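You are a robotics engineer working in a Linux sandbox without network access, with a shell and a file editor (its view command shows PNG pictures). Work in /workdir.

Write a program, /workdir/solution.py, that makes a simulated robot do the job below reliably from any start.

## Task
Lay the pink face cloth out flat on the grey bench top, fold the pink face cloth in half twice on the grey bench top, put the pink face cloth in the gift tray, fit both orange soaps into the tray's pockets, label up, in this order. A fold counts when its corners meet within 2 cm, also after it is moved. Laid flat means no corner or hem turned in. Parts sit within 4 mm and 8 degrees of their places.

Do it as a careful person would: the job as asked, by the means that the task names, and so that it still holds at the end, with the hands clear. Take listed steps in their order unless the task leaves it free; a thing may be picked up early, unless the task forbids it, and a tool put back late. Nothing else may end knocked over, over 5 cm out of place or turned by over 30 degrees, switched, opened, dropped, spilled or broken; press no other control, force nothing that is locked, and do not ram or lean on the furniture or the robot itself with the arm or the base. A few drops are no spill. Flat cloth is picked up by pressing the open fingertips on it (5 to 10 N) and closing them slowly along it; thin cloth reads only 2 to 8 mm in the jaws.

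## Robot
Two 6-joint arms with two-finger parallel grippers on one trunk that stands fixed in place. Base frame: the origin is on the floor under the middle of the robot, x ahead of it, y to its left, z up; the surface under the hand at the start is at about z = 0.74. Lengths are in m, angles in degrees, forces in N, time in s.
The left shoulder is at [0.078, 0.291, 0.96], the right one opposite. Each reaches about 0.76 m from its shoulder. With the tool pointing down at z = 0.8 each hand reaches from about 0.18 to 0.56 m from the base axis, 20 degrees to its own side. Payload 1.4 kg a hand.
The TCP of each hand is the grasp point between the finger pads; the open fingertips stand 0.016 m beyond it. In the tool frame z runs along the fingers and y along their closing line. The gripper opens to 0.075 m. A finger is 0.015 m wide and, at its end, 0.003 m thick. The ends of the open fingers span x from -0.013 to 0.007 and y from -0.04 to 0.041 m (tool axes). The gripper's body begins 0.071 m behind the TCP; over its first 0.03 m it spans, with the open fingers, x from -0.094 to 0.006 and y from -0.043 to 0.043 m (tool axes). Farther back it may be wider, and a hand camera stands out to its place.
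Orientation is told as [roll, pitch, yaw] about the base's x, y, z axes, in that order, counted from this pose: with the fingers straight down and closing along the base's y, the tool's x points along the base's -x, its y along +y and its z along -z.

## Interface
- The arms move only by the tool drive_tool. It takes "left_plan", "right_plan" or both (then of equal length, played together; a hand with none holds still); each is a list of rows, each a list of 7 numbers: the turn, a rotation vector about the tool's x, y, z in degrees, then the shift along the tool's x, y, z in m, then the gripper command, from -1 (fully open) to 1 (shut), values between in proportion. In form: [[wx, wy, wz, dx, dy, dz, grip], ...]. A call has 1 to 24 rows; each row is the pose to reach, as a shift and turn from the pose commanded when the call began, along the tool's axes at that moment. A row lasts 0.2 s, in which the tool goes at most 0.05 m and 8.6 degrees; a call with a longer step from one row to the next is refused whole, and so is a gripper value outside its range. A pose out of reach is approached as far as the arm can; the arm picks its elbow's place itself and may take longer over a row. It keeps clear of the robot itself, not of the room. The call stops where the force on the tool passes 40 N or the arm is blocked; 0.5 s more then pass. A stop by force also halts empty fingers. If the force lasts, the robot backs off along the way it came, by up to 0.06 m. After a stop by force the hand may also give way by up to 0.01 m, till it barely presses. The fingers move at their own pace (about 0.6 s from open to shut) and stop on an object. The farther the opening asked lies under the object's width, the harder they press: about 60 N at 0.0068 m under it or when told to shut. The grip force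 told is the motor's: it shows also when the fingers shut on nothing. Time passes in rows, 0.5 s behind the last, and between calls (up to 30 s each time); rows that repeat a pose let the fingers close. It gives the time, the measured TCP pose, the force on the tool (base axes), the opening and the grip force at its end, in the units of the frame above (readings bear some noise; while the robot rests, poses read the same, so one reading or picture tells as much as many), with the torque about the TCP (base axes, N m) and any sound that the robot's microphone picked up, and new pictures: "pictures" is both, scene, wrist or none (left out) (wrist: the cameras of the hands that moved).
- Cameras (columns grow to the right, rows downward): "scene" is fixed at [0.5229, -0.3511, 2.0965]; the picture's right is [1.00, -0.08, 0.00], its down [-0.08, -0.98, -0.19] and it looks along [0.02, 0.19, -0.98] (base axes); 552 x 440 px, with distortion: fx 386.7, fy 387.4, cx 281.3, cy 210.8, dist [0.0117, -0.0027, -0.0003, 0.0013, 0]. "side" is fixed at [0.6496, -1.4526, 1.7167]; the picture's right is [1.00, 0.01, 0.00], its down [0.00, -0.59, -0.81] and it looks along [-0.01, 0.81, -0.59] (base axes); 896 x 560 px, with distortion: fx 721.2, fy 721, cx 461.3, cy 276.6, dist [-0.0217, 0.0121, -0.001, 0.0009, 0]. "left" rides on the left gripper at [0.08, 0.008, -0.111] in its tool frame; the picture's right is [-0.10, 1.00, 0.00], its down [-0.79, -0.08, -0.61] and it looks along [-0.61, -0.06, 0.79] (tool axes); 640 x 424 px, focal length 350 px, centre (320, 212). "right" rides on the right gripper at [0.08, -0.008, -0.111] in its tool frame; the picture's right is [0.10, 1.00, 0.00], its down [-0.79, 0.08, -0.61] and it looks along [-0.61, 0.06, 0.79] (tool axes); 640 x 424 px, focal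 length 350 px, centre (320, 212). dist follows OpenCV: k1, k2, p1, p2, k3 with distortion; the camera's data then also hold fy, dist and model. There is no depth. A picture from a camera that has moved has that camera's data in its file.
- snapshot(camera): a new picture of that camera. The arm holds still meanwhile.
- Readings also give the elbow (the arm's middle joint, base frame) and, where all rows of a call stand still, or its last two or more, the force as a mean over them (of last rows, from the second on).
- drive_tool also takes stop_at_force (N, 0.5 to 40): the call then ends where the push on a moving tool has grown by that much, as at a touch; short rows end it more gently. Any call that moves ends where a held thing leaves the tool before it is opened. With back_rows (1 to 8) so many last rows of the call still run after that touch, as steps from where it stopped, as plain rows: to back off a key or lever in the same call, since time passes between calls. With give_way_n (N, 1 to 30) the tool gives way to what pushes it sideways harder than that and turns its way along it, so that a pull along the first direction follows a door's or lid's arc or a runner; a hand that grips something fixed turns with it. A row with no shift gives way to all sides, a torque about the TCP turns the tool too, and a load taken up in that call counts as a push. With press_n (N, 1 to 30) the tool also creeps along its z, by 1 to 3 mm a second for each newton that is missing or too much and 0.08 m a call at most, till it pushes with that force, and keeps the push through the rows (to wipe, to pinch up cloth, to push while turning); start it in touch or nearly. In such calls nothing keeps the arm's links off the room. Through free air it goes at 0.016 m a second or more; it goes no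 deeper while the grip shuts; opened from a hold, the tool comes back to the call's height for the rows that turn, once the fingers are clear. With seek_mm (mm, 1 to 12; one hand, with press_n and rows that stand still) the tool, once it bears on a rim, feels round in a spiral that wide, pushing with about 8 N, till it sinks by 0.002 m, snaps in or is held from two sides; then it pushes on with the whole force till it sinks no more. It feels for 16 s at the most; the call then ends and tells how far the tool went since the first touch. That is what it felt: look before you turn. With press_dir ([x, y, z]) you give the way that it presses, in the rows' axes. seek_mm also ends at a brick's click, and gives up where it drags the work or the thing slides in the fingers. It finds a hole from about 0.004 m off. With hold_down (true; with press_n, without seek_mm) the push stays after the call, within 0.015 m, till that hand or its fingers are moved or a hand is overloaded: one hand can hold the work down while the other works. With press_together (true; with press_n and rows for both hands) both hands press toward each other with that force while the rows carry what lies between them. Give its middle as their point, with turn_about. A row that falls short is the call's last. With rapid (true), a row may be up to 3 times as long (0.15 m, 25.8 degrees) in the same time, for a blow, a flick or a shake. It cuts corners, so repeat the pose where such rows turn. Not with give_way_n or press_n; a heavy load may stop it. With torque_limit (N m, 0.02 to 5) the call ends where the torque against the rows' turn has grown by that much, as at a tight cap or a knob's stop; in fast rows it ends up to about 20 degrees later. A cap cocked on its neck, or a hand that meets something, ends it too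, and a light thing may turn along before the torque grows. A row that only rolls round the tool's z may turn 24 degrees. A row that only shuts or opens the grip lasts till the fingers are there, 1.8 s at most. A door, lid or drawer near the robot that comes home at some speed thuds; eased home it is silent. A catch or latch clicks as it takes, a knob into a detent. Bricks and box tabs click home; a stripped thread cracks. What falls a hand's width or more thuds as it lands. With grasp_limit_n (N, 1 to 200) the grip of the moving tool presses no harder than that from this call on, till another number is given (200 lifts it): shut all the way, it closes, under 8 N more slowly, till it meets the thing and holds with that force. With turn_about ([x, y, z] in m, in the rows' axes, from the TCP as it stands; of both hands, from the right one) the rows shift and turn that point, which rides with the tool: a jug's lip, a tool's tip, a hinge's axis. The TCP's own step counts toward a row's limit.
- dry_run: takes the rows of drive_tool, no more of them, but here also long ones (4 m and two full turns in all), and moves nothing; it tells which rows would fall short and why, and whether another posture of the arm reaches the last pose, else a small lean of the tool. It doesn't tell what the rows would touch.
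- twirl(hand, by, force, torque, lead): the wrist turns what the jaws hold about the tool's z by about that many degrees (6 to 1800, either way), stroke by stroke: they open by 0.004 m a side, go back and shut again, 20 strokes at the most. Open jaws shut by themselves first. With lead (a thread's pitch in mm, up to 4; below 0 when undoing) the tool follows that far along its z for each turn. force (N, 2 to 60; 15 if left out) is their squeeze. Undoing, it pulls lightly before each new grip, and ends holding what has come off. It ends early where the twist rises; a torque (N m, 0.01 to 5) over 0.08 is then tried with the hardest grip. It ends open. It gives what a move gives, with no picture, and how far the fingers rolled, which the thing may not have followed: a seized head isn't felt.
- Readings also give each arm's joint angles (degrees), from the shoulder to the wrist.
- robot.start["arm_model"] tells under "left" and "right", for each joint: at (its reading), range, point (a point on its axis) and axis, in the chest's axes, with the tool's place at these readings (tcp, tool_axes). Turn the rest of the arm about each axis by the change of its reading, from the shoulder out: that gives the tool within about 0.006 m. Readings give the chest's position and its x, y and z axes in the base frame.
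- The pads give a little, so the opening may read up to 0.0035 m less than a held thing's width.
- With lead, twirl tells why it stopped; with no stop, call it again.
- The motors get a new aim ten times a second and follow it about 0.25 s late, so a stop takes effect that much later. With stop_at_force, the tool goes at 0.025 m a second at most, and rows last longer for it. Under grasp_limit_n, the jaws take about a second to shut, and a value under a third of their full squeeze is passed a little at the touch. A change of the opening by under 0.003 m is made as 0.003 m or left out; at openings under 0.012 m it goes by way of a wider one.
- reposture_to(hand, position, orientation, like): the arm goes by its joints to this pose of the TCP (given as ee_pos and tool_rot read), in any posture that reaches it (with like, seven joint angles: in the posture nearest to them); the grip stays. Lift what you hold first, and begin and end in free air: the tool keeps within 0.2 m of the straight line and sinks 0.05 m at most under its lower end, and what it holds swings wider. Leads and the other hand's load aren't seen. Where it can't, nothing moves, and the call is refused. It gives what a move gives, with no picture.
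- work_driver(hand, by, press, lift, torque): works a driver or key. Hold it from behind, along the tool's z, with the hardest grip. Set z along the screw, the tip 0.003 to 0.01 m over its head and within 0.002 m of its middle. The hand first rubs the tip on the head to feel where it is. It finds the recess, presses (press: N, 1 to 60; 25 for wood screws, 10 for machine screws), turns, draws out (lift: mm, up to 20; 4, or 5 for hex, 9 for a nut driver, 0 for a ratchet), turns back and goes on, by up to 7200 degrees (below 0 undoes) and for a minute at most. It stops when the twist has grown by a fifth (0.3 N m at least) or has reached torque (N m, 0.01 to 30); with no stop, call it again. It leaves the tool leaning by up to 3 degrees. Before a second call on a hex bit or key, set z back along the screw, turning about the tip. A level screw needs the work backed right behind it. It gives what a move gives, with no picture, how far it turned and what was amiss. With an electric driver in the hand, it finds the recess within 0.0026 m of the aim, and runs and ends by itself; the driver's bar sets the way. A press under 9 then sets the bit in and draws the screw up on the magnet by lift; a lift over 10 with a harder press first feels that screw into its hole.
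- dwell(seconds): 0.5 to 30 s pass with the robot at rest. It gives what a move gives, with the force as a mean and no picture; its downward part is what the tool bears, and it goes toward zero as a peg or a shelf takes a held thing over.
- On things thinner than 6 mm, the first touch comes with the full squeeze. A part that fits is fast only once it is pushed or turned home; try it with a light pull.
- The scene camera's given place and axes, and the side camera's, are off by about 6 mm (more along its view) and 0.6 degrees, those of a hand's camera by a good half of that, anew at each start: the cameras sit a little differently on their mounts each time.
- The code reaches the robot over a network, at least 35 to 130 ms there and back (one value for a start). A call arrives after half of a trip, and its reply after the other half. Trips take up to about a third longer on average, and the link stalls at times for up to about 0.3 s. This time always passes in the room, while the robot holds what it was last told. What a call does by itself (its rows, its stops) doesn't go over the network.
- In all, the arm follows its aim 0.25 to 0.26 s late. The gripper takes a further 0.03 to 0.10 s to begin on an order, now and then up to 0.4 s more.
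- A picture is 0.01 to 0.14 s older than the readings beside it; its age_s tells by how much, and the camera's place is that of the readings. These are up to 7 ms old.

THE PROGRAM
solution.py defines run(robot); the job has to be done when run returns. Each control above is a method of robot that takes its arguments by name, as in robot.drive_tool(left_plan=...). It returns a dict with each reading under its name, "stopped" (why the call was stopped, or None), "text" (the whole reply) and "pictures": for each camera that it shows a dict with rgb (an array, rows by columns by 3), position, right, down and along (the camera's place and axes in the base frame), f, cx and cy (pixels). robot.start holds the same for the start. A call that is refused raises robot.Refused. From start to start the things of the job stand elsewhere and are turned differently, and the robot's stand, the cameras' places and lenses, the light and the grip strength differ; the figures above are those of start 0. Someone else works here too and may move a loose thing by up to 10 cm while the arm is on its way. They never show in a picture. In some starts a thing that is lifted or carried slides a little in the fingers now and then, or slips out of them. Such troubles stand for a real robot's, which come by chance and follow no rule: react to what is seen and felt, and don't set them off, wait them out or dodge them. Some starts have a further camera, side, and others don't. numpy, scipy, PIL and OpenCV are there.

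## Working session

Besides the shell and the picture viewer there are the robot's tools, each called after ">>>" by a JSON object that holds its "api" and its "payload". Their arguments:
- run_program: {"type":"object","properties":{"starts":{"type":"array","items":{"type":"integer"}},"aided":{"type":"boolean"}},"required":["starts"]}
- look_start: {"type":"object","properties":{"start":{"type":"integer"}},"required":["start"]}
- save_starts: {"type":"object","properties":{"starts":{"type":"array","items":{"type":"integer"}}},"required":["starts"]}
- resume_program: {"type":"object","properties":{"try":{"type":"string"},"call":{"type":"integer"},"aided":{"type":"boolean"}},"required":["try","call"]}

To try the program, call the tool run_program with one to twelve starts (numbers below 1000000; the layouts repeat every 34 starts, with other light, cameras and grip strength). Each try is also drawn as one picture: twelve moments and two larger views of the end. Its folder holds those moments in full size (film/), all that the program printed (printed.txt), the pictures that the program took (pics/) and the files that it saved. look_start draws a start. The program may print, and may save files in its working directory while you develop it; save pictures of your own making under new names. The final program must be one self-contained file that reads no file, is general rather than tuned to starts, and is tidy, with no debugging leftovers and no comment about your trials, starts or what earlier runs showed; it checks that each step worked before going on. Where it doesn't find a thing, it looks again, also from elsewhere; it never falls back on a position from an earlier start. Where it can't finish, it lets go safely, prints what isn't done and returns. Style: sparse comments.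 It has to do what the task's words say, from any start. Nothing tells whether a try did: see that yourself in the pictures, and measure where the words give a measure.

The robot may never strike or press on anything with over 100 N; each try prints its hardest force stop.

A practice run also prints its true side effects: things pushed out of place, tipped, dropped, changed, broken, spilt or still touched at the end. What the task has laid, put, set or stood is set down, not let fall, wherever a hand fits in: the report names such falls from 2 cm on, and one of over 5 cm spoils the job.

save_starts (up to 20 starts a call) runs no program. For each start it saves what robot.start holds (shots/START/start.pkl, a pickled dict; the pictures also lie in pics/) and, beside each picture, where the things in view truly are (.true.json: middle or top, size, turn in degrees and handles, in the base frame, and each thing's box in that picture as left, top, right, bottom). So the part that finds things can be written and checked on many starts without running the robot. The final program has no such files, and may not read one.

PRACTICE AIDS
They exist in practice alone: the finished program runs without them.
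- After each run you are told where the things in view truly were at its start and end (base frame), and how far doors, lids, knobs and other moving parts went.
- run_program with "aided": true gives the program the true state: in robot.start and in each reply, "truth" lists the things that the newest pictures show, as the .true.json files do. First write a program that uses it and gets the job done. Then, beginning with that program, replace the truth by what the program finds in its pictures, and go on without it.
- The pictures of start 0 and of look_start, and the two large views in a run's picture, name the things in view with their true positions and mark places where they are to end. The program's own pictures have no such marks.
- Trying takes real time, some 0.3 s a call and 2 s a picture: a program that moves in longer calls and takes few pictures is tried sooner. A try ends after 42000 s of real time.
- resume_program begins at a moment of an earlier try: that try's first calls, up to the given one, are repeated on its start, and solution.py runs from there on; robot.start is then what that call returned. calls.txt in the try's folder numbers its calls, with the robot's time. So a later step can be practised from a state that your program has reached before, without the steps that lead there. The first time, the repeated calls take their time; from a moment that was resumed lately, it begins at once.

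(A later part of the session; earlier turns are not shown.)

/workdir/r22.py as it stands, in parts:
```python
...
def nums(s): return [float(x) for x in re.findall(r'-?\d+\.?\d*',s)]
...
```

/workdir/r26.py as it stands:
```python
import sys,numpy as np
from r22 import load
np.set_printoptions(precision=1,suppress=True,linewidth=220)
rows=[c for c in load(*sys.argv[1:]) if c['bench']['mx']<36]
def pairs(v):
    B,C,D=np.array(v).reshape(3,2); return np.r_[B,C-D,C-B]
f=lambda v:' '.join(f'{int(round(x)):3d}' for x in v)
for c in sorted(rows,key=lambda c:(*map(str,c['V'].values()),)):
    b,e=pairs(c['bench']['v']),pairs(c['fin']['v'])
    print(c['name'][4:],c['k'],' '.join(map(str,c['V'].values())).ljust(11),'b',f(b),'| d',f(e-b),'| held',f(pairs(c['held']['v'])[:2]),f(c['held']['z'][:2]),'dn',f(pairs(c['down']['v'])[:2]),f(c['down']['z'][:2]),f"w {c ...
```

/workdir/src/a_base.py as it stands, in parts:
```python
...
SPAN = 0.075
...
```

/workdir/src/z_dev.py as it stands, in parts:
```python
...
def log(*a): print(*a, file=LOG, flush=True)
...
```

```bash
cd /workdir; python3 r26.py 053 | sed 's/ 0\.054//' | cut -c1-150; python3 r23.py 053 | cut -c1-220; grep -H CREASE runs/053*/log.txt | cut -c10-; grep -B6 -A3 stopped runs/053_start131/log.txt | cut -c1-200
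```

```text
108 3 big   b -23  12 -14   7   2  12 | d  -1   0  -1  -5   3  -1 | held  -3  11   6   8 dn  -4   9  21  24 w 12.2 11.5 ez 10.4 in -2.9  1.3
110 0 big   b -17  11  -7   1   7  -9 | d   8  10   3   4 -12  -4 | held  -3  10   7  16 dn  -1  11  22  34 w  9.0  8.5 ez  1.6 in -3.2 -3.2
110 4 big   b   1  22  -9  16 -21  -4 | d   2  -2  -5   2  -4  -2 | held  12  12   2   2 dn  10  11  17  20 w 11.4 11.1 ez  2.5 in -4.7 -3.7
113 2 big   b   7   6 -14   3  -5   5 | d  -3   1   1   0   3  -3 | held   6   1   4  13 dn   5   2  27  37 w 11.2 10.9 ez  3.6 in -1.2  2.2
122 0 big   b -20   4  -3 -10   8  -7 | d   5  -2   0   5  -5   0 | held   6   0   7  11 dn   4   1  24  31 w  8.3  8.1 ez  3.7 in -3.9  2.4
122 4 big   b -28   0  -3   1   8 -12 | d  -6  -5  -1   1  17  -1 | held   6  -8   9  12 dn   5  -6  28  30 w  9.4  8.8 ez  8.3 in  0.6  2.3
131 0 big   b -18  10   1  -5  10   4 | d   1   6  -3   3  -1  -5 | held   7   1   3  14 dn  10  -1  21  30 w  9.1  8.6 ez  4.0 in  0.3  0.5
131 4 big   b -19  21  -2  -1  16   0 | d   1   4  -2  -1   0   6 | held   2  18   3   6 dn   6  16  18  20 w 10.9  9.9 ez  3.4 in -1.9  1.1
137 3 big   b -19   2  -3  -8  -1   5 | d  -2   1  -2   0   2  -2 | held  -7   5  13   4 dn  -8   5  26  18 w 10.5  9.9 ez 10.8 in -5.0 -0.3
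138 3 big   b -16  -1  -2  -7   0  -6 | d   1  -1   3  -3   6   0 | held  -5   4   7   6 dn  -5   5  27  27 w 11.2 10.4 ez  3.6 in -4.5  2.7
140 0 big   b  -9  -1 -12  -1   3   3 | d  -1   2  -3   3  -4   0 | held  -6   2   6  14 dn  -4   0  17  28 w 11.5 10.6 ez  8.3 in -2.7 -0.6
140 4 big   b -15  11 -15   2   2   7 | d  -6   4  -1  -1   4   0 | held  -2  13   3   3 dn  -1  11  22  20 w 11.3 11.2 ez 10.4 in  1.5  1.6
205 3 big   b  -2   5 -15   5  -3   4 | d  -4   4   0   1   5  -3 | held  -1   4   6  20 dn   1   4  22  36 w 10.9 10.3 ez 10.7 in -0.8 -1.5
206 3 big   b  -2  11   1 -10   0  -9 | d   2   2  -1   0   0   1 | held   3   9   6  14 dn   3   9  24  32 w 11.8 11.1 ez  3.0 in -4.1 -3.0
214 1 big   b -12  10 -11   3   1   2 | d   0  -1   3  -1   1   3 | held  -4   9   6   9 dn  -2   8  18  24 w 12.0 11.4 ez  8.2 in -1.7 -1.2
214 5 big   b -13  13  -2   2   1   4 | d  -7  -4   1  -2   4   2 | held  -4  12   7   4 dn  -4  12  23  21 w 10.4  9.7 ez  8.4 in -4.9  0.0
108 2 corner 0.018 b -14   4 -15   0  -5  13 | d  -9   8   1   7   7  -1 | held  -4   3   5   7 dn  -1   3  21  26 w 12.2 11.9 ez 10.2 in -1.5 -2.6
110 3 corner 0.018 b   4  21 -10  10 -20  -6 | d  -3   1   1   6  -1   2 | held  -1  20   6   8 dn  -1  21  26  26 w  8.7  8.3 ez  1.5 in -4.5 -0.3
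113 1 corner 0.018 b   5   8 -14   3 -12   8 | d   2  -2   0   0   7  -3 | held   4   3   3  13 dn   5   3  24  34 w 11.4 11.2 ez  2.1 in -1.3  0.6
113 5 corner 0.018 b   4  11 -14   2   3  -1 | d   5  -2  -1   0   4   1 | held   0  10   6  16 dn   1  10  30  40 w 10.9 10.7 ez  3.2 in -4.5  1.7
122 3 corner 0.018 b -20  -2  -3  -2   9  -7 | d  -8   2   0   3  -1  -5 | held  -2  -4   5   6 dn  -1  -4  23  25 w  8.6  8.1 ez  2.9 in -0.6  1.1
131 3 corner 0.018 b -18  18  -2  -2  11   3 | d  -1   3   0   1   5  -3 | held  10   9   3   7 dn   8  11  20  25 w 10.1  9.9 ez  3.7 in  0.4 -0.0
137 2 corner 0.018 b -14   2  -5  -9  -2   1 | d  -5   0   2   1   1   4 | held  -4  -1  12  11 dn  -4  -1  26  26 w 10.8 10.2 ez 10.7 in -3.8 -0.6
138 2 corner 0.018 b -18   0  -3  -6  -7  -3 | d   2  -1   1  -1   7  -3 | held  -2  -2  12  13 dn  -2  -2  26  28 w  9.8  9.3 ez  5.7 in -1.7 -1.6
140 3 corner 0.018 b -13   9 -14   0   1   6 | d  -2   2  -1   2   1   1 | held  -3   8   6   7 dn  -3   8  23  25 w 11.5 11.3 ez 10.2 in  0.3  0.6
205 2 corner 0.018 b   1   5 -12   0  -4   1 | d  -3   0  -3   5   1   3 | held  -7   6   8  18 dn  -5   4  21  31 w 11.5 11.2 ez 10.0 in -2.0 -2.2
206 2 corner 0.018 b   2   8   2 -10  -3  -8 | d  -4   3  -1   0   3  -1 | held   0   6   3  14 dn   2   6  26  37 w 11.3 10.9 ez  3.7 in -4.2 -3.0
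214 0 corner 0.018 b -10   4 -11   0   1   0 | d  -2   6   0   3   0   2 | held  -1   2   4  18 dn   1   2  18  33 w 11.6 10.9 ez  8.4 in -2.1 -0.7
214 4 corner 0.018 b -10  11  -2   1   0   5 | d  -3   2   0   1   1  -1 | held   0  12   4   5 dn   1  11  17  19 w 12.6 11.6 ez  8.6 in -1.9  0.4
108 1 firm 0.0005 11.0 0.008 b -12   0 -13   2  -6  13 | d  -2   4  -2  -2   1   0 | held  -6  -1   4   4 dn  -6  -1  20  21 w 13.0 12.6 ez  8.6 in -1
108 5 firm 0.0005 11.0 0.008 b -26  18 -14   2  12  11 | d   0  -3  -2  -2   0  -2 | held  -1  16   7   7 dn  -1  17  22  22 w 10.4  9.4 ez  8.8 in -3
110 2 firm 0.0005 11.0 0.008 b -30  16 -11   4   7  -5 | d  34   5   1   6 -27  -1 | held  11   8   3   7 dn  10  10  15  23 w 10.3  9.7 ez  1.2 in -4
113 0 firm 0.0005 11.0 0.008 b -11   6 -15  -2  -2   5 | d  16   2   1   5 -10   3 | held   0   3   3  14 dn   1   4  24  36 w 10.9 10.7 ez  0.9 in -2
113 4 firm 0.0005 11.0 0.008 b  -5  10 -15   3   9  -2 | d   9   1   1  -1  -6   1 | held   1   7   6  13 dn   3   7  25  33 w 11.4 10.7 ez  1.2 in -1
122 2 firm 0.0005 11.0 0.008 b -17  -2  -5  -3  -3  -5 | d  -3   0   2   1  12  -2 | held   7  -5  24  10 dn   4  -5  43  28 w 11.7 10.9 ez  2.7 in -4
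129 2 firm 0.0005 11.0 0.008 b -13  11  -5  12 -11  14 | d  -4   9 -10  -1   6  -4 | held  -2  11   6  10 dn  -1  11  24  29 w 12.2 11.5 ez  4.1 in  3
131 2 firm 0.0005 11.0 0.008 b -13  13   0  -4   2   4 | d  -5   5  -2   2   9  -1 | held  -2   9   3   6 dn  -2   9  20  25 w 11.7 10.4 ez  3.0 in -1
137 1 firm 0.0005 11.0 0.008 b -13   3  -4  -9  -2  -1 | d  -1  -1  -1   0   0   2 | held  -5  -1   8   8 dn  -5  -1  22  22 w 10.2  9.9 ez  9.0 in -4
137 5 firm 0.0005 11.0 0.008 b -22   1  -5  -8   2   2 | d  -4   2   1  -2   4   3 | held -10   9   3   7 dn  -8   7  16  23 w 11.1 10.5 ez  9.9 in -4
138 1 firm 0.0005 11.0 0.008 b -15   6  -9  -5  -3  -5 | d  -3  -6   6  -1  -4   2 | held  -2  -1  11   9 dn  -3  -1  27  25 w 11.7 10.4 ez  2.5 in -0
138 5 firm 0.0005 11.0 0.008 b -25  -4   2 -11   4  -5 | d   7  10  -6   1   7   0 | held  -5   0   4   4 dn  -6  -1  18  20 w 12.2 11.6 ez  5.4 in -0
140 2 firm 0.0005 11.0 0.008 b -11   7 -14   1   0   3 | d  -2   2   0  -1   1   3 | held  -3   6  10   8 dn  -4   6  29  27 w 12.8 12.6 ez  8.5 in -0
205 1 firm 0.0005 11.0 0.008 b   2  -5 -16   3  -7   1 | d  -1  10   4  -3   3   0 | held   8 -11   6  15 dn  10 -11  22  32 w 12.2 10.9 ez  9.6 in -0
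206 1 firm 0.0005 11.0 0.008 b  -5   7  -5  -9  -3  -9 | d   7   1   7  -1   0   1 | held   1   1   4  16 dn   3   1  23  34 w 12.8 11.3 ez  2.7 in -1
206 5 firm 0.0005 11.0 0.008 b   0  17   2 -13   0  -8 | d  -1   5  -1   0  -1   0 | held   3  15   7  15 dn   5  14  28  35 w 11.8 10.9 ez  2.0 in -2
214 3 firm 0.0005 11.0 0.008 b  -3   8  -2   1   0   6 | d  -7   3   0   0   0  -1 | held   0   8   6  12 dn   1   8  22  29 w 12.6 11.6 ez  6.9 in  2
108 0 pin 0.004 b -14   0 -16  -4  -1   8 | d   2   0   3   6  -5   5 | held  -5  -1   3   7 dn  -1  -5  17  24 w 11.5 10.4 ez  9.6 in -0.6  1.4
108 4 pin 0.004 b -24  12 -15   2   5  11 | d  -2   6   1   0   7   0 | held  -4  17   9   3 dn  -2  12  30  22 w 11.2 10.8 ez 10.9 in -3.6  0.7
110 1 pin 0.004 b  -9  21  -4   5  -5 -13 | d -21  -5  -7  -1  12   8 | held   2  20  11   5 dn   2  21  28  21 w  9.6  9.4 ez  1.8 in -1.3 -0.7
110 5 pin 0.004 b   3  20 -14  18 -25  -6 | d  10   3   5   4  -7  -8 | held   5  23   4   5 dn   7  23  16  18 w 10.4 10.0 ez  0.5 in -2.4 -1.6
113 3 pin 0.004 b   4   7 -13   3  -2   2 | d  -9   3  -2   0  11  -4 | held   0   5   3  15 dn   1   4  29  40 w 11.7 11.2 ez  3.0 in -4.6  2.6
122 1 pin 0.004 b -15   2  -3  -5   3  -7 | d  -2  -4  -2   2  -6   2 | held   2  -2  13   6 dn   2  -2  30  22 w 13.0 11.7 ez  3.6 in  0.1  0.5
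122 5 pin 0.004 b -34  -5  -4   2  25 -13 | d  34  -4   2   1 -25  -1 | held  -6   0   9   7 dn  -9  -1  26  26 w  9.1  8.6 ez  7.9 in -1.2  0.8
129 1 pin 0.004 b  -8   7 -13  11 -12  11 | d  -5   4   8   1   1   3 | held  -1   8   3   4 dn  -2   8  26  27 w 10.9 10.6 ez  4.9 in -2.4 -2.1
131 1 pin 0.004 b -17  16  -2  -2   9  -1 | d   4  -3   2  -2  -7   5 | held   5  11   3   9 dn   6  10  19  26 w 10.7 10.1 ez  5.0 in  0.4  0.5
131 5 pin 0.004 b -18  25  -4  -2  16   6 | d  11 -10   2  -2  -7   7 | held   9  15   3   9 dn  10  25  33  26 w 10.4  9.9 ez  3.7 in  0.5  0.6
137 0 pin 0.004 b -14   2  -7  -9   4  -2 | d   1   1   3   0  -6   1 | held  -1  -1   3   9 dn   4 -11   4  23 w 10.8  9.9 ez 11.0 in -2.7  2.1
137 4 pin 0.004 b -21   3  -5  -8   1   3 | d  -1  -2   0   0   1  -1 | held -11   8   3   3 dn -14   8  19  19 w 10.8 10.2 ez 10.8 in -3.6 -1.4
138 0 pin 0.004 b -15   0  -5 -13   2  -6 | d   0   6  -4   8  -5   1 | held   0   0   8  13 dn   2   0  24  31 w  9.9  9.3 ez  3.4 in -4.3  2.0
138 4 pin 0.004 b -15  -2   1 -10   6  -6 | d -10  -2   1  -1  -2   1 | held  -8  -3   4   4 dn  -8  -3  23  22 w 12.1 11.4 ez  3.8 in  2.9  1.1
140 1 pin 0.004 b -10   1 -15   2  -1   3 | d  -1   6   1  -1   1   0 | held  -3   2  10   9 dn  -4   2  25  24 w 12.8 12.8 ez  9.6 in  2.3 -0.0
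140 5 pin 0.004 b -21  15 -16   1   6   7 | d  -2   3   0   1   3   1 | held   2  14   5   7 dn   3  14  24  25 w 11.7 10.8 ez  9.6 in  0.6  0.3
205 0 pin 0.004 b  -3   6 -18  -2  -2  -3 | d   5 -11   2   5  -5   4 | held   2   1  11  19 dn   7  -4  27  36 w 10.2  9.6 ez 10.4 in -2.0  0.4
206 0 pin 0.004 b -10   6  -6  -9   0  -7 | d   5   1   1   0  -3  -2 | held   0   2   3  17 dn   2   1  18  34 w 11.5 10.9 ez  2.9 in -1.8 -3.9
206 4 pin 0.004 b   0  13   0 -10   0  -8 | d   0   4   2  -3   0   0 | held   1  10   3  13 dn   3  10  19  30 w 12.4 12.0 ez  3.6 in -3.2  2.4
214 2 pin 0.004 b -12   9  -8   2   2   5 | d   9  -1   6  -1  -2   1 | held  -3   7   6   8 dn  -3   7  20  25 w 10.3  9.8 ez  8.5 in -2.6 -0.5
053_108  f1 BA [  1. -14.] CD [  7. -14.] | f2 BA [-14.   0.] CD [-16.  -4.] DA [ 1. 12.] CB [-1.  8.] w2 7.2 bite [[40.0, -14.0], [36.0, 25.0]] [5.0, 4.0] span [[125.6, 130.6], [126.9, 131.2]]
053_110  f1 BA [-11. -20.] CD [  1. -17.] | f2 BA [-17.  11.] CD [-7.  1.] DA [-3.  1.] CB [ 7. -9.] w2 7.5 bite [[38.0, -19.0], [34.0, 22.0]] [4.7, 3.8] span [[130.8, 128.1], [129.3, 128.4]]
053_113  f1 BA [ -7. -11.] CD [  3. -12.] | f2 BA [-11.   6.] CD [-15.  -2.] DA [ 2. 13.] CB [-2.  5.] w2 7.8 bite [[37.0, -25.0], [39.0, 25.0]] [4.4, 4.2] span [[126.2, 131.3], [126.2, 129.8]]
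053_122  f1 BA [ -3. -22.] CD [ 10. -22.] | f2 BA [-20.   4.] CD [ -3. -10.] DA [-9.  7.] CB [ 8. -7.] w2 7.5 bite [[32.0, -18.0], [39.0, 22.0]] [3.9, 6.5] span [[129.6, 127.2], [124.8, 128.8]]
053_129  f1 BA [ -3. -11.] CD [-23.  -9.] | f2 BA [-8.  3.] CD [-60.  -1.] DA [44. 12.] CB [-8.  8.] w2 7.4 bite [[37.0, -21.0], [40.0, 21.0]] [3.8, 4.8] span [[126.3, 130.7], [126.3, 130.7]]
053_131  f1 BA [-12. -18.] CD [  1. -22.] | f2 BA [-18.  10.] CD [ 1. -5.] DA [-9. 19.] CB [10.  4.] w2 8.3 bite [[32.0, -22.0], [37.0, 23.0]] [4.2, 5.5] span [[129.6, 128.0], [127.5, 132.9]]
053_137  f1 BA [ -4. -16.] CD [  9. -17.] | f2 BA [-14.   2.] CD [-7. -9.] DA [-3.  9.] CB [ 4. -2.] w2 7.5 bite [[37.0, -19.0], [36.0, 21.0]] [3.9, 3.9] span [[125.6, 132.3], [126.8, 132.0]]
053_138  f1 BA [ -5. -18.] CD [ 15. -15.] | f2 BA [-15.   0.] CD [ -5. -13.] DA [-8.  7.] CB [ 2. -6.] w2 7.4 bite [[36.0, -24.0], [41.0, 20.0]] [3.7, 4.2] span [[120.8, 128.8], [121.6, 128.0]]
053_140  f1 BA [ 1. -8.] CD [-4. -9.] | f2 BA [-9. -1.] CD [-12.  -1.] DA [6. 3.] CB [3. 3.] w2 7.6 bite [[35.0, -23.0], [36.0, 21.0]] [3.8, 3.8] span [[126.1, 134.6], [126.6, 135.1]]
053_205  f1 BA [-7. -5.] CD [-4. -7.] | f2 BA [-3.  6.] CD [-18.  -2.] DA [13.  5.] CB [-2. -3.] w2 6.9 bite [[39.0, -25.0], [38.0, 25.0]] [4.6, 5.0] span [[128.3, 133.8], [128.1, 134.2]]
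053_206  f1 BA [-6. -9.] CD [ 11. -18.] | f2 BA [-10.   6.] CD [-6. -9.] DA [-4.  8.] CB [ 0. -7.] w2 7.1 bite [[33.0, -21.0], [40.0, 20.0]] [4.0, 5.5] span [[120.5, 131.5], [121.2, 128.1]]
053_214  f1 BA [ -5. -12.] CD [  5. -13.] | f2 BA [-10.   4.] CD [-11.   0.] DA [2. 4.] CB [1. 0.] w2 7.5 bite [[38.0, -25.0], [36.0, 25.0]] [5.4, 4.0] span [[126.5, 137.7], [125.4, 134.0]]
[ -5.1 -13.7   2.6 -14.6 -12.4   4.2 -13.2  -4.6   2.7   8.3   1.8  -0.5] [ 3.8  5.   9.5  4.7  4.6  3.6 15.1  4.4 13.9  4.8  4.8  5.8]
[[ 1.    0.26 -0.04  0.37  0.22 -0.91 -0.3  -0.1   0.26 -0.17 -0.39  0.36]
 [ 0.26  1.   -0.41  0.79  0.96 -0.21 -0.4   0.4   0.51 -0.11 -0.69  0.34]
 [-0.04 -0.41  1.   -0.58 -0.49 -0.09  0.84 -0.67 -0.9  -0.11  0.51 -0.54]
 [ 0.37  0.79 -0.58  1.    0.88 -0.38 -0.63  0.54  0.71 -0.29 -0.77  0.4 ]]
start108/log.txt:CREASE [array([14.936,  2.324]), array([11.059, -3.49 ])]
start110/log.txt:CREASE [array([3.142, 1.493]), array([10.744, -4.725])]
start113/log.txt:CREASE [array([3.042, 0.905]), array([ 1.998, -0.063])]
start122/log.txt:CREASE [array([ 0.506, 10.974]), array([0.276, 5.986])]
start129/log.txt:CREASE [array([5.803, 5.168]), array([ 6.034, -0.83 ])]
start131/log.txt:CREASE [array([-0.266, 10.98 ]), array([-1.878, -4.871])]
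start137/log.txt:CREASE [array([ 9.299, -8.13 ]), array([5.26, 2.39])]
start138/log.txt:CREASE [array([-1.718, -4.031]), array([ 2.203, -2.968])]
start140/log.txt:CREASE [array([3.37 , 2.571]), array([ 0.991, -0.134])]
start205/log.txt:CREASE [array([ 0.842, -7.264]), array([  0.356, -10.197])]
start206/log.txt:CREASE [array([-2.919, -3.255]), array([0.947, 2.081])]
start214/log.txt:CREASE [array([-2.002, -1.903]), array([2.002, 1.903])]
LOOK t=65/193 area=1.01 angles=[97, 103, 90, 107] open=1.0 top=0.75 oc=[[0.566, 0.313, 0.743], [0.306, 0.289, 0.743], [0.323, 0.032, 0.743], [0.582, 0.045, 0.743]]
FOLD1
  sight left [-1. -4.] [ 4. 13.] 0.97
  sight right [ 4. -1.] [ 2. 26.] 0.98
  sight left [1. 0.] [3. 9.] 0.97
  sight right [-1. -1.] [ 6. 25.] 0.98
  | ['stopped in row 3 (left hand): the force on the tool passed its limit at 40 N (the readings are from after the stop); the commanded pose is now the measured one']
  touch   t=78 l p=[0.309 0.275 0.757] e=[0. 0. 0.] rot=[ 11. -14. -89.] F=[1. 0. 7.] w=0.0481 ff=0.2
  touch   t=78 r p=[0.321 0.055 0.767] e=[0. 0. 0.] rot=[-11. -19.  97.] F=[2. 1. 6.] w=0.0476 ff=0.0
  level left -1.8 -5.2
```

```bash
cd /workdir; cat > r28.py <<'E'
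import re,glob,sys,numpy as np
from r22 import nums,st
np.set_printoptions(precision=1,suppress=True,linewidth=220)
R=[]
for r in sys.argv[1:]:
  for f in sorted(glob.glob(f'runs/{r}_start*/log.txt')):
    c=None
    for l in open(f):
        l=l.rstrip().replace('np.float64','')
        if l=='FOLD1': c=dict(name=f.split('/')[1].replace('_start','_'),bite=[],span=[],aside=[],tr=[],g=[])
        if c is None: continue
        if l.startswith('BITE'): c['bite'].append(nums(l))
        if l.startswith('  gauge'): c['g'].append(nums(l))
        if l.startswith('  SPAN'): c['span'].append(eval(l[7:].split(']')[0]+']'))
        if l.startswith('  ASIDE'): c['aside'].append(nums(l))
        if l.startswith('TR lay'): c['tr'].append(np.array(nums(l)))
        if l.startswith('ST fold1'):
            if 'B-A' in l and len(c['tr'])>=4 and all(None not in s for s in c['span']):
                c['f1']=np.array(nums(l.split('B-A')[1].replace('C-D',''))[:4]); R.append(c)
            c=None
for c in R:
    t=np.array(c['tr']); c['Lt'],c['C'],c['D'],c['Rt'],c['B'],c['A']=t[:,0:3],t[:,3:6],t[:,6:9],t[:,11:14],t[:,14:17],t[:,17:20]
    c['oheld']=(c['C']+c['B']-c['A']-c['D'])[:,1]/2; c['dheld']=((c['C']-c['D'])-(c['B']-c['A']))[:,0]
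    c['ds']=np.array([s[0]-s[1] for s in c['span']]); c['ms']=np.mean(c['span'],1)
if __name__=='__main__':
  f=lambda v:' '.join(f'{int(round(x)):3d}' for x in v)
  for c in sorted(R,key=lambda c:c['f1'][1]+c['f1'][3]):
    print(c['name'].ljust(8),'gR gL',f(c['f1'][[0,2]]),'o',f(c['f1'][[1,3]]),'| oheld',f(c['oheld']),'| dheld',f(c['dheld'][-2:]),'| ds',f(c['ds']),'| ms',f(c['ms']),'| aside',f(c['aside'][-1]),'swing',f([(c['D']-c['A'])[-1,0]]),'wid',f([(c['C']-c['B'])[-1,1]]),'gy',f([b[1] for b in c['bite']]))
E
python3 r28.py 053; python3 r28.py 050 051;  sed -n '/FOLD1/,/ST fold1/p' runs/053_start129/log.txt | grep -E "TR|ST|pinch|carry" | tail -12 | cut -c1-170; ls runs/053_start129/pics | grep png | head -40 | tr '\n' ' '
```

```text
053_122  gR gL  -3  10 o -22 -22 | oheld -26 -19 -14 -17 -22 | dheld   0  10 | ds  -5   2   2  -4 | ms 141 138 128 127 | aside  -5  12   9  10 swing -20 wid 265 gy -18  22
053_131  gR gL -12   1 o -18 -22 | oheld -16 -14 -15 -14 -20 | dheld -17  -4 | ds  -9 -12   2  -5 | ms 136 137 129 130 | aside  -1   1  -8  -4 swing  -5 wid 251 gy -22  23
053_110  gR gL -11   1 o -20 -17 | oheld -26 -24 -22 -18 -21 | dheld  -9  -7 | ds  -8  -7   3   1 | ms 136 136 129 129 | aside  -5  13   5   8 swing -23 wid 260 gy -19  22
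053_137  gR gL  -4   9 o -16 -17 | oheld -30 -25 -16 -22 -20 | dheld  -2  -6 | ds  -4   6  -7  -5 | ms 145 137 129 129 | aside  -9  19   5  11 swing -28 wid 252 gy -19  21
053_138  gR gL  -5  15 o -18 -15 | oheld -22 -20 -21 -21 -21 | dheld  -7  -8 | ds  -5  -6  -8  -6 | ms 141 137 125 125 | aside   8   9   3   7 swing -15 wid 257 gy -24  20
053_108  gR gL   1   7 o -14 -14 | oheld -18 -12  -8 -10 -11 | dheld -15 -12 | ds  -5   2  -5  -4 | ms 144 141 128 129 | aside -10  16   7  10 swing -24 wid 243 gy -14  25
053_206  gR gL  -6  11 o  -9 -18 | oheld  -6 -15 -16 -18 -14 | dheld  -4 -13 | ds -15 -16 -11  -7 | ms 134 134 126 125 | aside  14 -13 -21 -15 swing  -5 wid 252 gy -21  20
053_214  gR gL  -5   5 o -12 -13 | oheld -20 -23  -2 -16 -16 | dheld  -6 -13 | ds -16  13 -11  -9 | ms 140 134 132 130 | aside   0   4   4   4 swing -18 wid 253 gy -25  25
053_113  gR gL  -7   3 o -11 -12 | oheld -28 -27 -26 -22 -20 | dheld -11 -14 | ds -11 -11  -5  -4 | ms 135 135 129 128 | aside -11  10   9   8 swing -31 wid 257 gy -25  25
053_129  gR gL  -3 -23 o -11  -9 | oheld  -8  -8 -10 -15 -16 | dheld  -9  -6 | ds  -6  -8  -4  -4 | ms 138 135 128 128 | aside   4  -3 -11  -6 swing -10 wid 262 gy -21  21
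053_140  gR gL   1  -4 o  -8  -9 | oheld -20 -18 -14 -14 -14 | dheld -10 -18 | ds -12  -9  -8  -8 | ms 143 140 130 131 | aside  -4   7   1   3 swing -21 wid 259 gy -23  21
053_205  gR gL  -7  -4 o  -5  -7 | oheld -34 -31 -22 -18 -17 | dheld  -3 -11 | ds -19  -9  -6  -6 | ms 143 136 131 131 | aside -21  13  17  13 swing -37 wid 258 gy -25  25
050_213  gR gL -13  -3 o -17 -18 | oheld  -3 -12 -20 -20 | dheld  -9 -10 | ds -16 -28 -31 | ms 143 135 134 | aside  28 -11 -27 -15 swing  -6 wid 263 gy -24  14
051_206  gR gL  -5   2 o -13 -20 | oheld -12 -14 -14 -12 | dheld -12 -21 | ds  -8  -8  -6 | ms 142 138 129 | aside  21   3  -4   1 swing  -3 wid 252 gy -24  22
050_206  gR gL  -8   7 o -14 -18 | oheld -20 -22 -20 -20 | dheld -15 -13 | ds  -8  -5  -3 | ms 138 138 127 | aside   7   4  -2   2 swing -15 wid 252 gy -27  21
051_138  gR gL  -6   5 o -14 -15 | oheld -14 -16 -16 -17 | dheld  -7  -3 | ds -10  -8  -5 | ms 136 138 129 | aside   9   3  -1   2 swing -11 wid 263 gy -21  20
050_131  gR gL -13  -5 o -10 -16 | oheld  -4  -6 -10 -10 | dheld -12 -13 | ds -10 -18  -5 | ms 134 136 129 | aside   1  -5 -14  -9 swing -10 wid 252 gy -20  26
050_140  gR gL  -8   1 o -14 -12 | oheld -12 -10 -10 -10 | dheld -14 -13 | ds -11 -11  -9 | ms 141 138 133 | aside   5   3   0   2 swing -12 wid 257 gy -22  19
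050_205  gR gL  -2   5 o -11 -14 | oheld -37 -32 -30 -28 | dheld -13 -13 | ds  -4  -5  -6 | ms 147 140 131 | aside  -9  15   3   8 swing -25 wid 228 gy -20  17
051_214  gR gL  -6   4 o -14 -11 | oheld -24 -23 -20 -16 | dheld  -9 -13 | ds -13  -9  -4 | ms 142 141 130 | aside  -6   9   7   7 swing -24 wid 259 gy -23  19
050_137  gR gL   0   4 o -10 -14 | oheld -23 -20 -14 -13 | dheld -16 -16 | ds  -3   5   3 | ms 146 142 133 | aside  -2  14   2   7 swing -23 wid 256 gy -23  19
050_214  gR gL  -7   1 o -13 -10 | oheld -12 -13 -11 -12 | dheld -12 -12 | ds -12  -9  -4 | ms 140 139 131 | aside   3  -1  -2  -1 swing -14 wid 258 gy -23  23
050_139  gR gL  -8   6 o  -9 -12 | oheld -20 -17 -12 -17 | dheld -20 -19 | ds  -5   4  -9 | ms 145 136 128 | aside  12   5  -1   3 swing  -4 wid 251 gy -30  18
050_138  gR gL  -9 -13 o -12  -7 | oheld -14 -16 -16 -18 | dheld -15  -7 | ds  -7  -5  -1 | ms 137 137 129 | aside  10   2  -1   1 swing -14 wid 261 gy -23  20
050_128  gR gL  -9  -3 o  -8 -10 | oheld -15 -12 -16 -12 | dheld -13 -15 | ds   3  -1   5 | ms 131 133 127 | aside   1  -3   0  -2 swing  -5 wid 255 gy -25  31
051_113  gR gL  -5  -9 o  -9  -9 | oheld -29 -26 -23 -18 | dheld -28 -25 | ds  -7  -2  -1 | ms 134 137 130 | aside -13  12  11  10 swing -27 wid 252 gy -24  20
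050_207  gR gL  -6   1 o  -7 -10 | oheld -19 -16  -8 -11 | dheld  -6 -12 | ds  -6   6  -4 | ms 143 136 130 | aside  -2  13   4   8 swing -16 wid 245 gy -24  29
051_131  gR gL -10 -14 o  -9  -8 | oheld -15 -14 -15 -14 | dheld -15 -14 | ds  -4  -7   6 | ms 134 139 131 | aside   1   8  -5   1 swing -13 wid 249 gy -17  24
051_140  gR gL  -4 -14 o  -9  -8 | oheld -23 -21 -20 -18 | dheld -15 -17 | ds -10 -10  -9 | ms 143 140 131 | aside   0   9   3   6 swing -17 wid 262 gy -24  14
051_137  gR gL   3   1 o  -6 -10 | oheld -22 -15 -12  -8 | dheld  -8 -12 | ds  -3  -1  -3 | ms 147 142 131 | aside  -4  18   5  11 swing -16 wid 244 gy -19  26
051_205  gR gL  -3  -1 o  -6 -10 | oheld -32 -28 -27 -27 | dheld -17 -12 | ds  -3  -5  -4 | ms 146 140 133 | aside   0  17   1   8 swing -13 wid 230 gy -21  19
051_122  gR gL  -6 -13 o  -8  -7 | oheld -16 -15 -14 -10 | dheld -18 -15 | ds  -5  -2   5 | ms 135 136 130 | aside   4   9   4   6 swing -13 wid 258 gy -22  21
050_125  gR gL  -3 -22 o  -5  -9 | oheld -16 -10 -11  -8 | dheld -28 -24 | ds   0  -2   8 | ms 134 137 132 | aside  -4   3   3   2 swing  -7 wid 261 gy -21  28
051_129  gR gL   2  -6 o  -6  -8 | oheld -17 -14  -8  -5 | dheld -22 -22 | ds  -8  -1   4 | ms 135 138 129 | aside   4  14   7  11 swing -16 wid 249 gy -21  22
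051_108  gR gL  -1  -4 o  -3  -8 | oheld  -2   0   0   0 | dheld -22 -17 | ds  -4  -6   1 | ms 140 138 131 | aside   2   7  -5   1 swing  -5 wid 241 gy -18  28
051_110  gR gL   3 -17 o  -4  -4 | oheld -20 -16 -14 -10 | dheld -16 -18 | ds  -2  -1   6 | ms 137 137 131 | aside  -9  12   3   6 swing -24 wid 259 gy -17  27
  carry   t=128 l p=[0.4   0.211 0.796] e=[ 0.4 -0.1  0.8] rot=[  0. -14. -92.] F=[-8. -1.  1.] w=0.0035 ff=59.2
  carry   t=128 r p=[ 0.401 -0.014  0.799] e=[-2.3  1.4 -0.4] rot=[  0. -14.  89.] F=[-4. -2.  2.] w=0.0048 ff=16.6
TR lay L tip [393, 215, 40] C [385, 235, 44] D [448, 254, 3] sh [-8, -37] | R tip [403, -2, 44] B [401, -27, 47] A [458, -15, 3] sh [0, -24] top 59
  carry   t=131 l p=[0.41  0.209 0.77 ] e=[-1.1 -0.7  3.2] rot=[  0. -14. -91.] F=[-8. -0.  4.] w=0.0035 ff=58.7
  carry   t=131 r p=[ 0.418 -0.015  0.773] e=[2.2 0.9 1.4] rot=[ -0. -14.  89.] F=[-9. -4.  1.] w=0.0048 ff=15.9
  carry   t=132 l p=[0.41  0.209 0.768] e=[-0.8 -0.8  5.6] rot=[  0. -14. -91.] F=[-5. -1.  5.] w=0.0035 ff=58.8
  carry   t=132 r p=[ 0.42  -0.014  0.77 ] e=[3.4 1.4 2.9] rot=[ -1. -15.  89.] F=[-4. -1.  2.] w=0.0048 ff=16.3
  carry   t=134 l p=[0.423 0.209 0.772] e=[-2.1 -1.1  2.8] rot=[ 18. -14. -96.] F=[-8.  1.  5.] w=0.0461 ff=0.1
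  carry   t=134 r p=[ 0.43  -0.018  0.775] e=[-0.6 -1.6  1.6] rot=[-18. -13.  93.] F=[-8. -6.  2.] w=0.0464 ff=0.0
  carry   t=136 l p=[0.454 0.209 0.816] e=[-1.2  0.3 -0.5] rot=[ 18. -14. -96.] F=[-1. -1. -5.] w=0.0461 ff=0.0
  carry   t=136 r p=[ 0.459 -0.021  0.815] e=[-1.1 -3.9 -5.1] rot=[-18. -12.  92.] F=[-1.  0. -6.] w=0.0464 ff=0.0
ST fold1 B-A[-3, -11] C-D[-23, -9] z [3, 15, 8, 3] A [456, -16] D [452, 249] top 26 t=142
000_left.png 000_right.png 000_scene.png 000_side.png 003_scene.png 005_left.png 010_left.png 023_scene.png 027_left.png 027_right.png 032_left.png 032_right.png 052_scene.png 054_left.png 054_right.png 060_left.png 060_right.png 066_left.png 066_right.png 071_left.png 071_right.png 078_left.png 078_right.png 081_left.png 081_right.png 085_left.png 085_right.png 090_left.png 090_right.png 095_left.png 095_right.png 108_scene.png 112_left.png 119_left.png 122_left.png 127_left.png 132_left.png 137_left.png 146_left.png 149_left.png 
```

```bash
cd /workdir; ls; wc -l src/*.py | tail -60; cat mk.sh; cat st.sh
```

```text
__pycache__
al.py
an.py
an2.py
an3.py
an4.py
an5.py
an6.py
an7.py
an8.py
an9.py
bt.py
cd.py
cr.py
cs.py
e1.py
e2.py
e3.py
e4.py
e5.py
e6.py
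ex.py
ex2.py
f1.py
f1v.py
f2.py
f3.py
fake.py
fm.py
geo.py
h2.py
hv.py
jv.py
keys.py
kin.py
ld.py
lib0.py
lib1.py
log.txt
lv.py
lv2.py
mc.py
mk.sh
mm.py
mont.py
ov.py
pics
pk.py
pv.py
r1.py
r10.py
r11.py
r12.py
r13.py
r14.py
r15.py
r16.py
r17.py
r18.py
r19.py
r2.py
r20.py
r21.py
r22.py
r23.py
r24.py
r25.py
r26.py
r27.py
r28.py
r3.py
r4.py
r5.py
r6.py
r7.py
r8.py
r9.py
runs
seg.sh
shots
shots.json
sm.sh
sm2.sh
solution.py
src
st.sh
start0
strip.py
sv.py
t1.py
t10.py
t11.py
t12.py
t2.py
t3.py
t4.py
t5.py
t6.py
t7.py
t8.py
t9.py
t_scene.py
t_tips.py
tl.py
tr.sh
v
vv.py
vw.py
vw2.py
wv.py
   204 src/a_base.py
   268 src/b_vision.py
   256 src/c_rig.py
   197 src/d_things.py
   721 src/e_cloth.py
   200 src/f_soap.py
    17 src/g_run.py
    21 src/x10.py
     6 src/x11.py
    38 src/x12.py
    30 src/x13.py
    16 src/x14.py
    34 src/x15.py
    30 src/x16.py
     7 src/x17.py
    14 src/x18.py
    35 src/x19.py
    50 src/x20.py
    33 src/x21.py
    39 src/x22.py
    55 src/x23.py
    22 src/x24.py
    54 src/x25.py
    67 src/x26.py
    56 src/x27.py
    20 src/x28.py
    20 src/x29.py
   105 src/x30.py
     7 src/x31.py
    10 src/x32.py
     8 src/x33.py
    63 src/x34.py
    46 src/x35.py
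    15 src/x36.py
    21 src/x9.py
   106 src/z_dev.py
  2891 total
#!/bin/sh
cd /workdir; cat src/a_base.py src/b_vision.py src/c_rig.py $(ls src/d_*.py 2>/dev/null) src/e_cloth.py $(ls src/f_*.py 2>/dev/null) src/z_dev.py keys.py "$@" > solution.py
#!/bin/sh
for d in /workdir/runs/$1_start*; do echo "== ${d##*start}"; grep -E "^ST (fold1|fold2|stow)|NOTE|stopped|EXC|^SLIDE|^SHAKE${2:+|$2}" $d/log.txt | sed 's/ z \[.*top/ top/' | cut -c1-130; done
```

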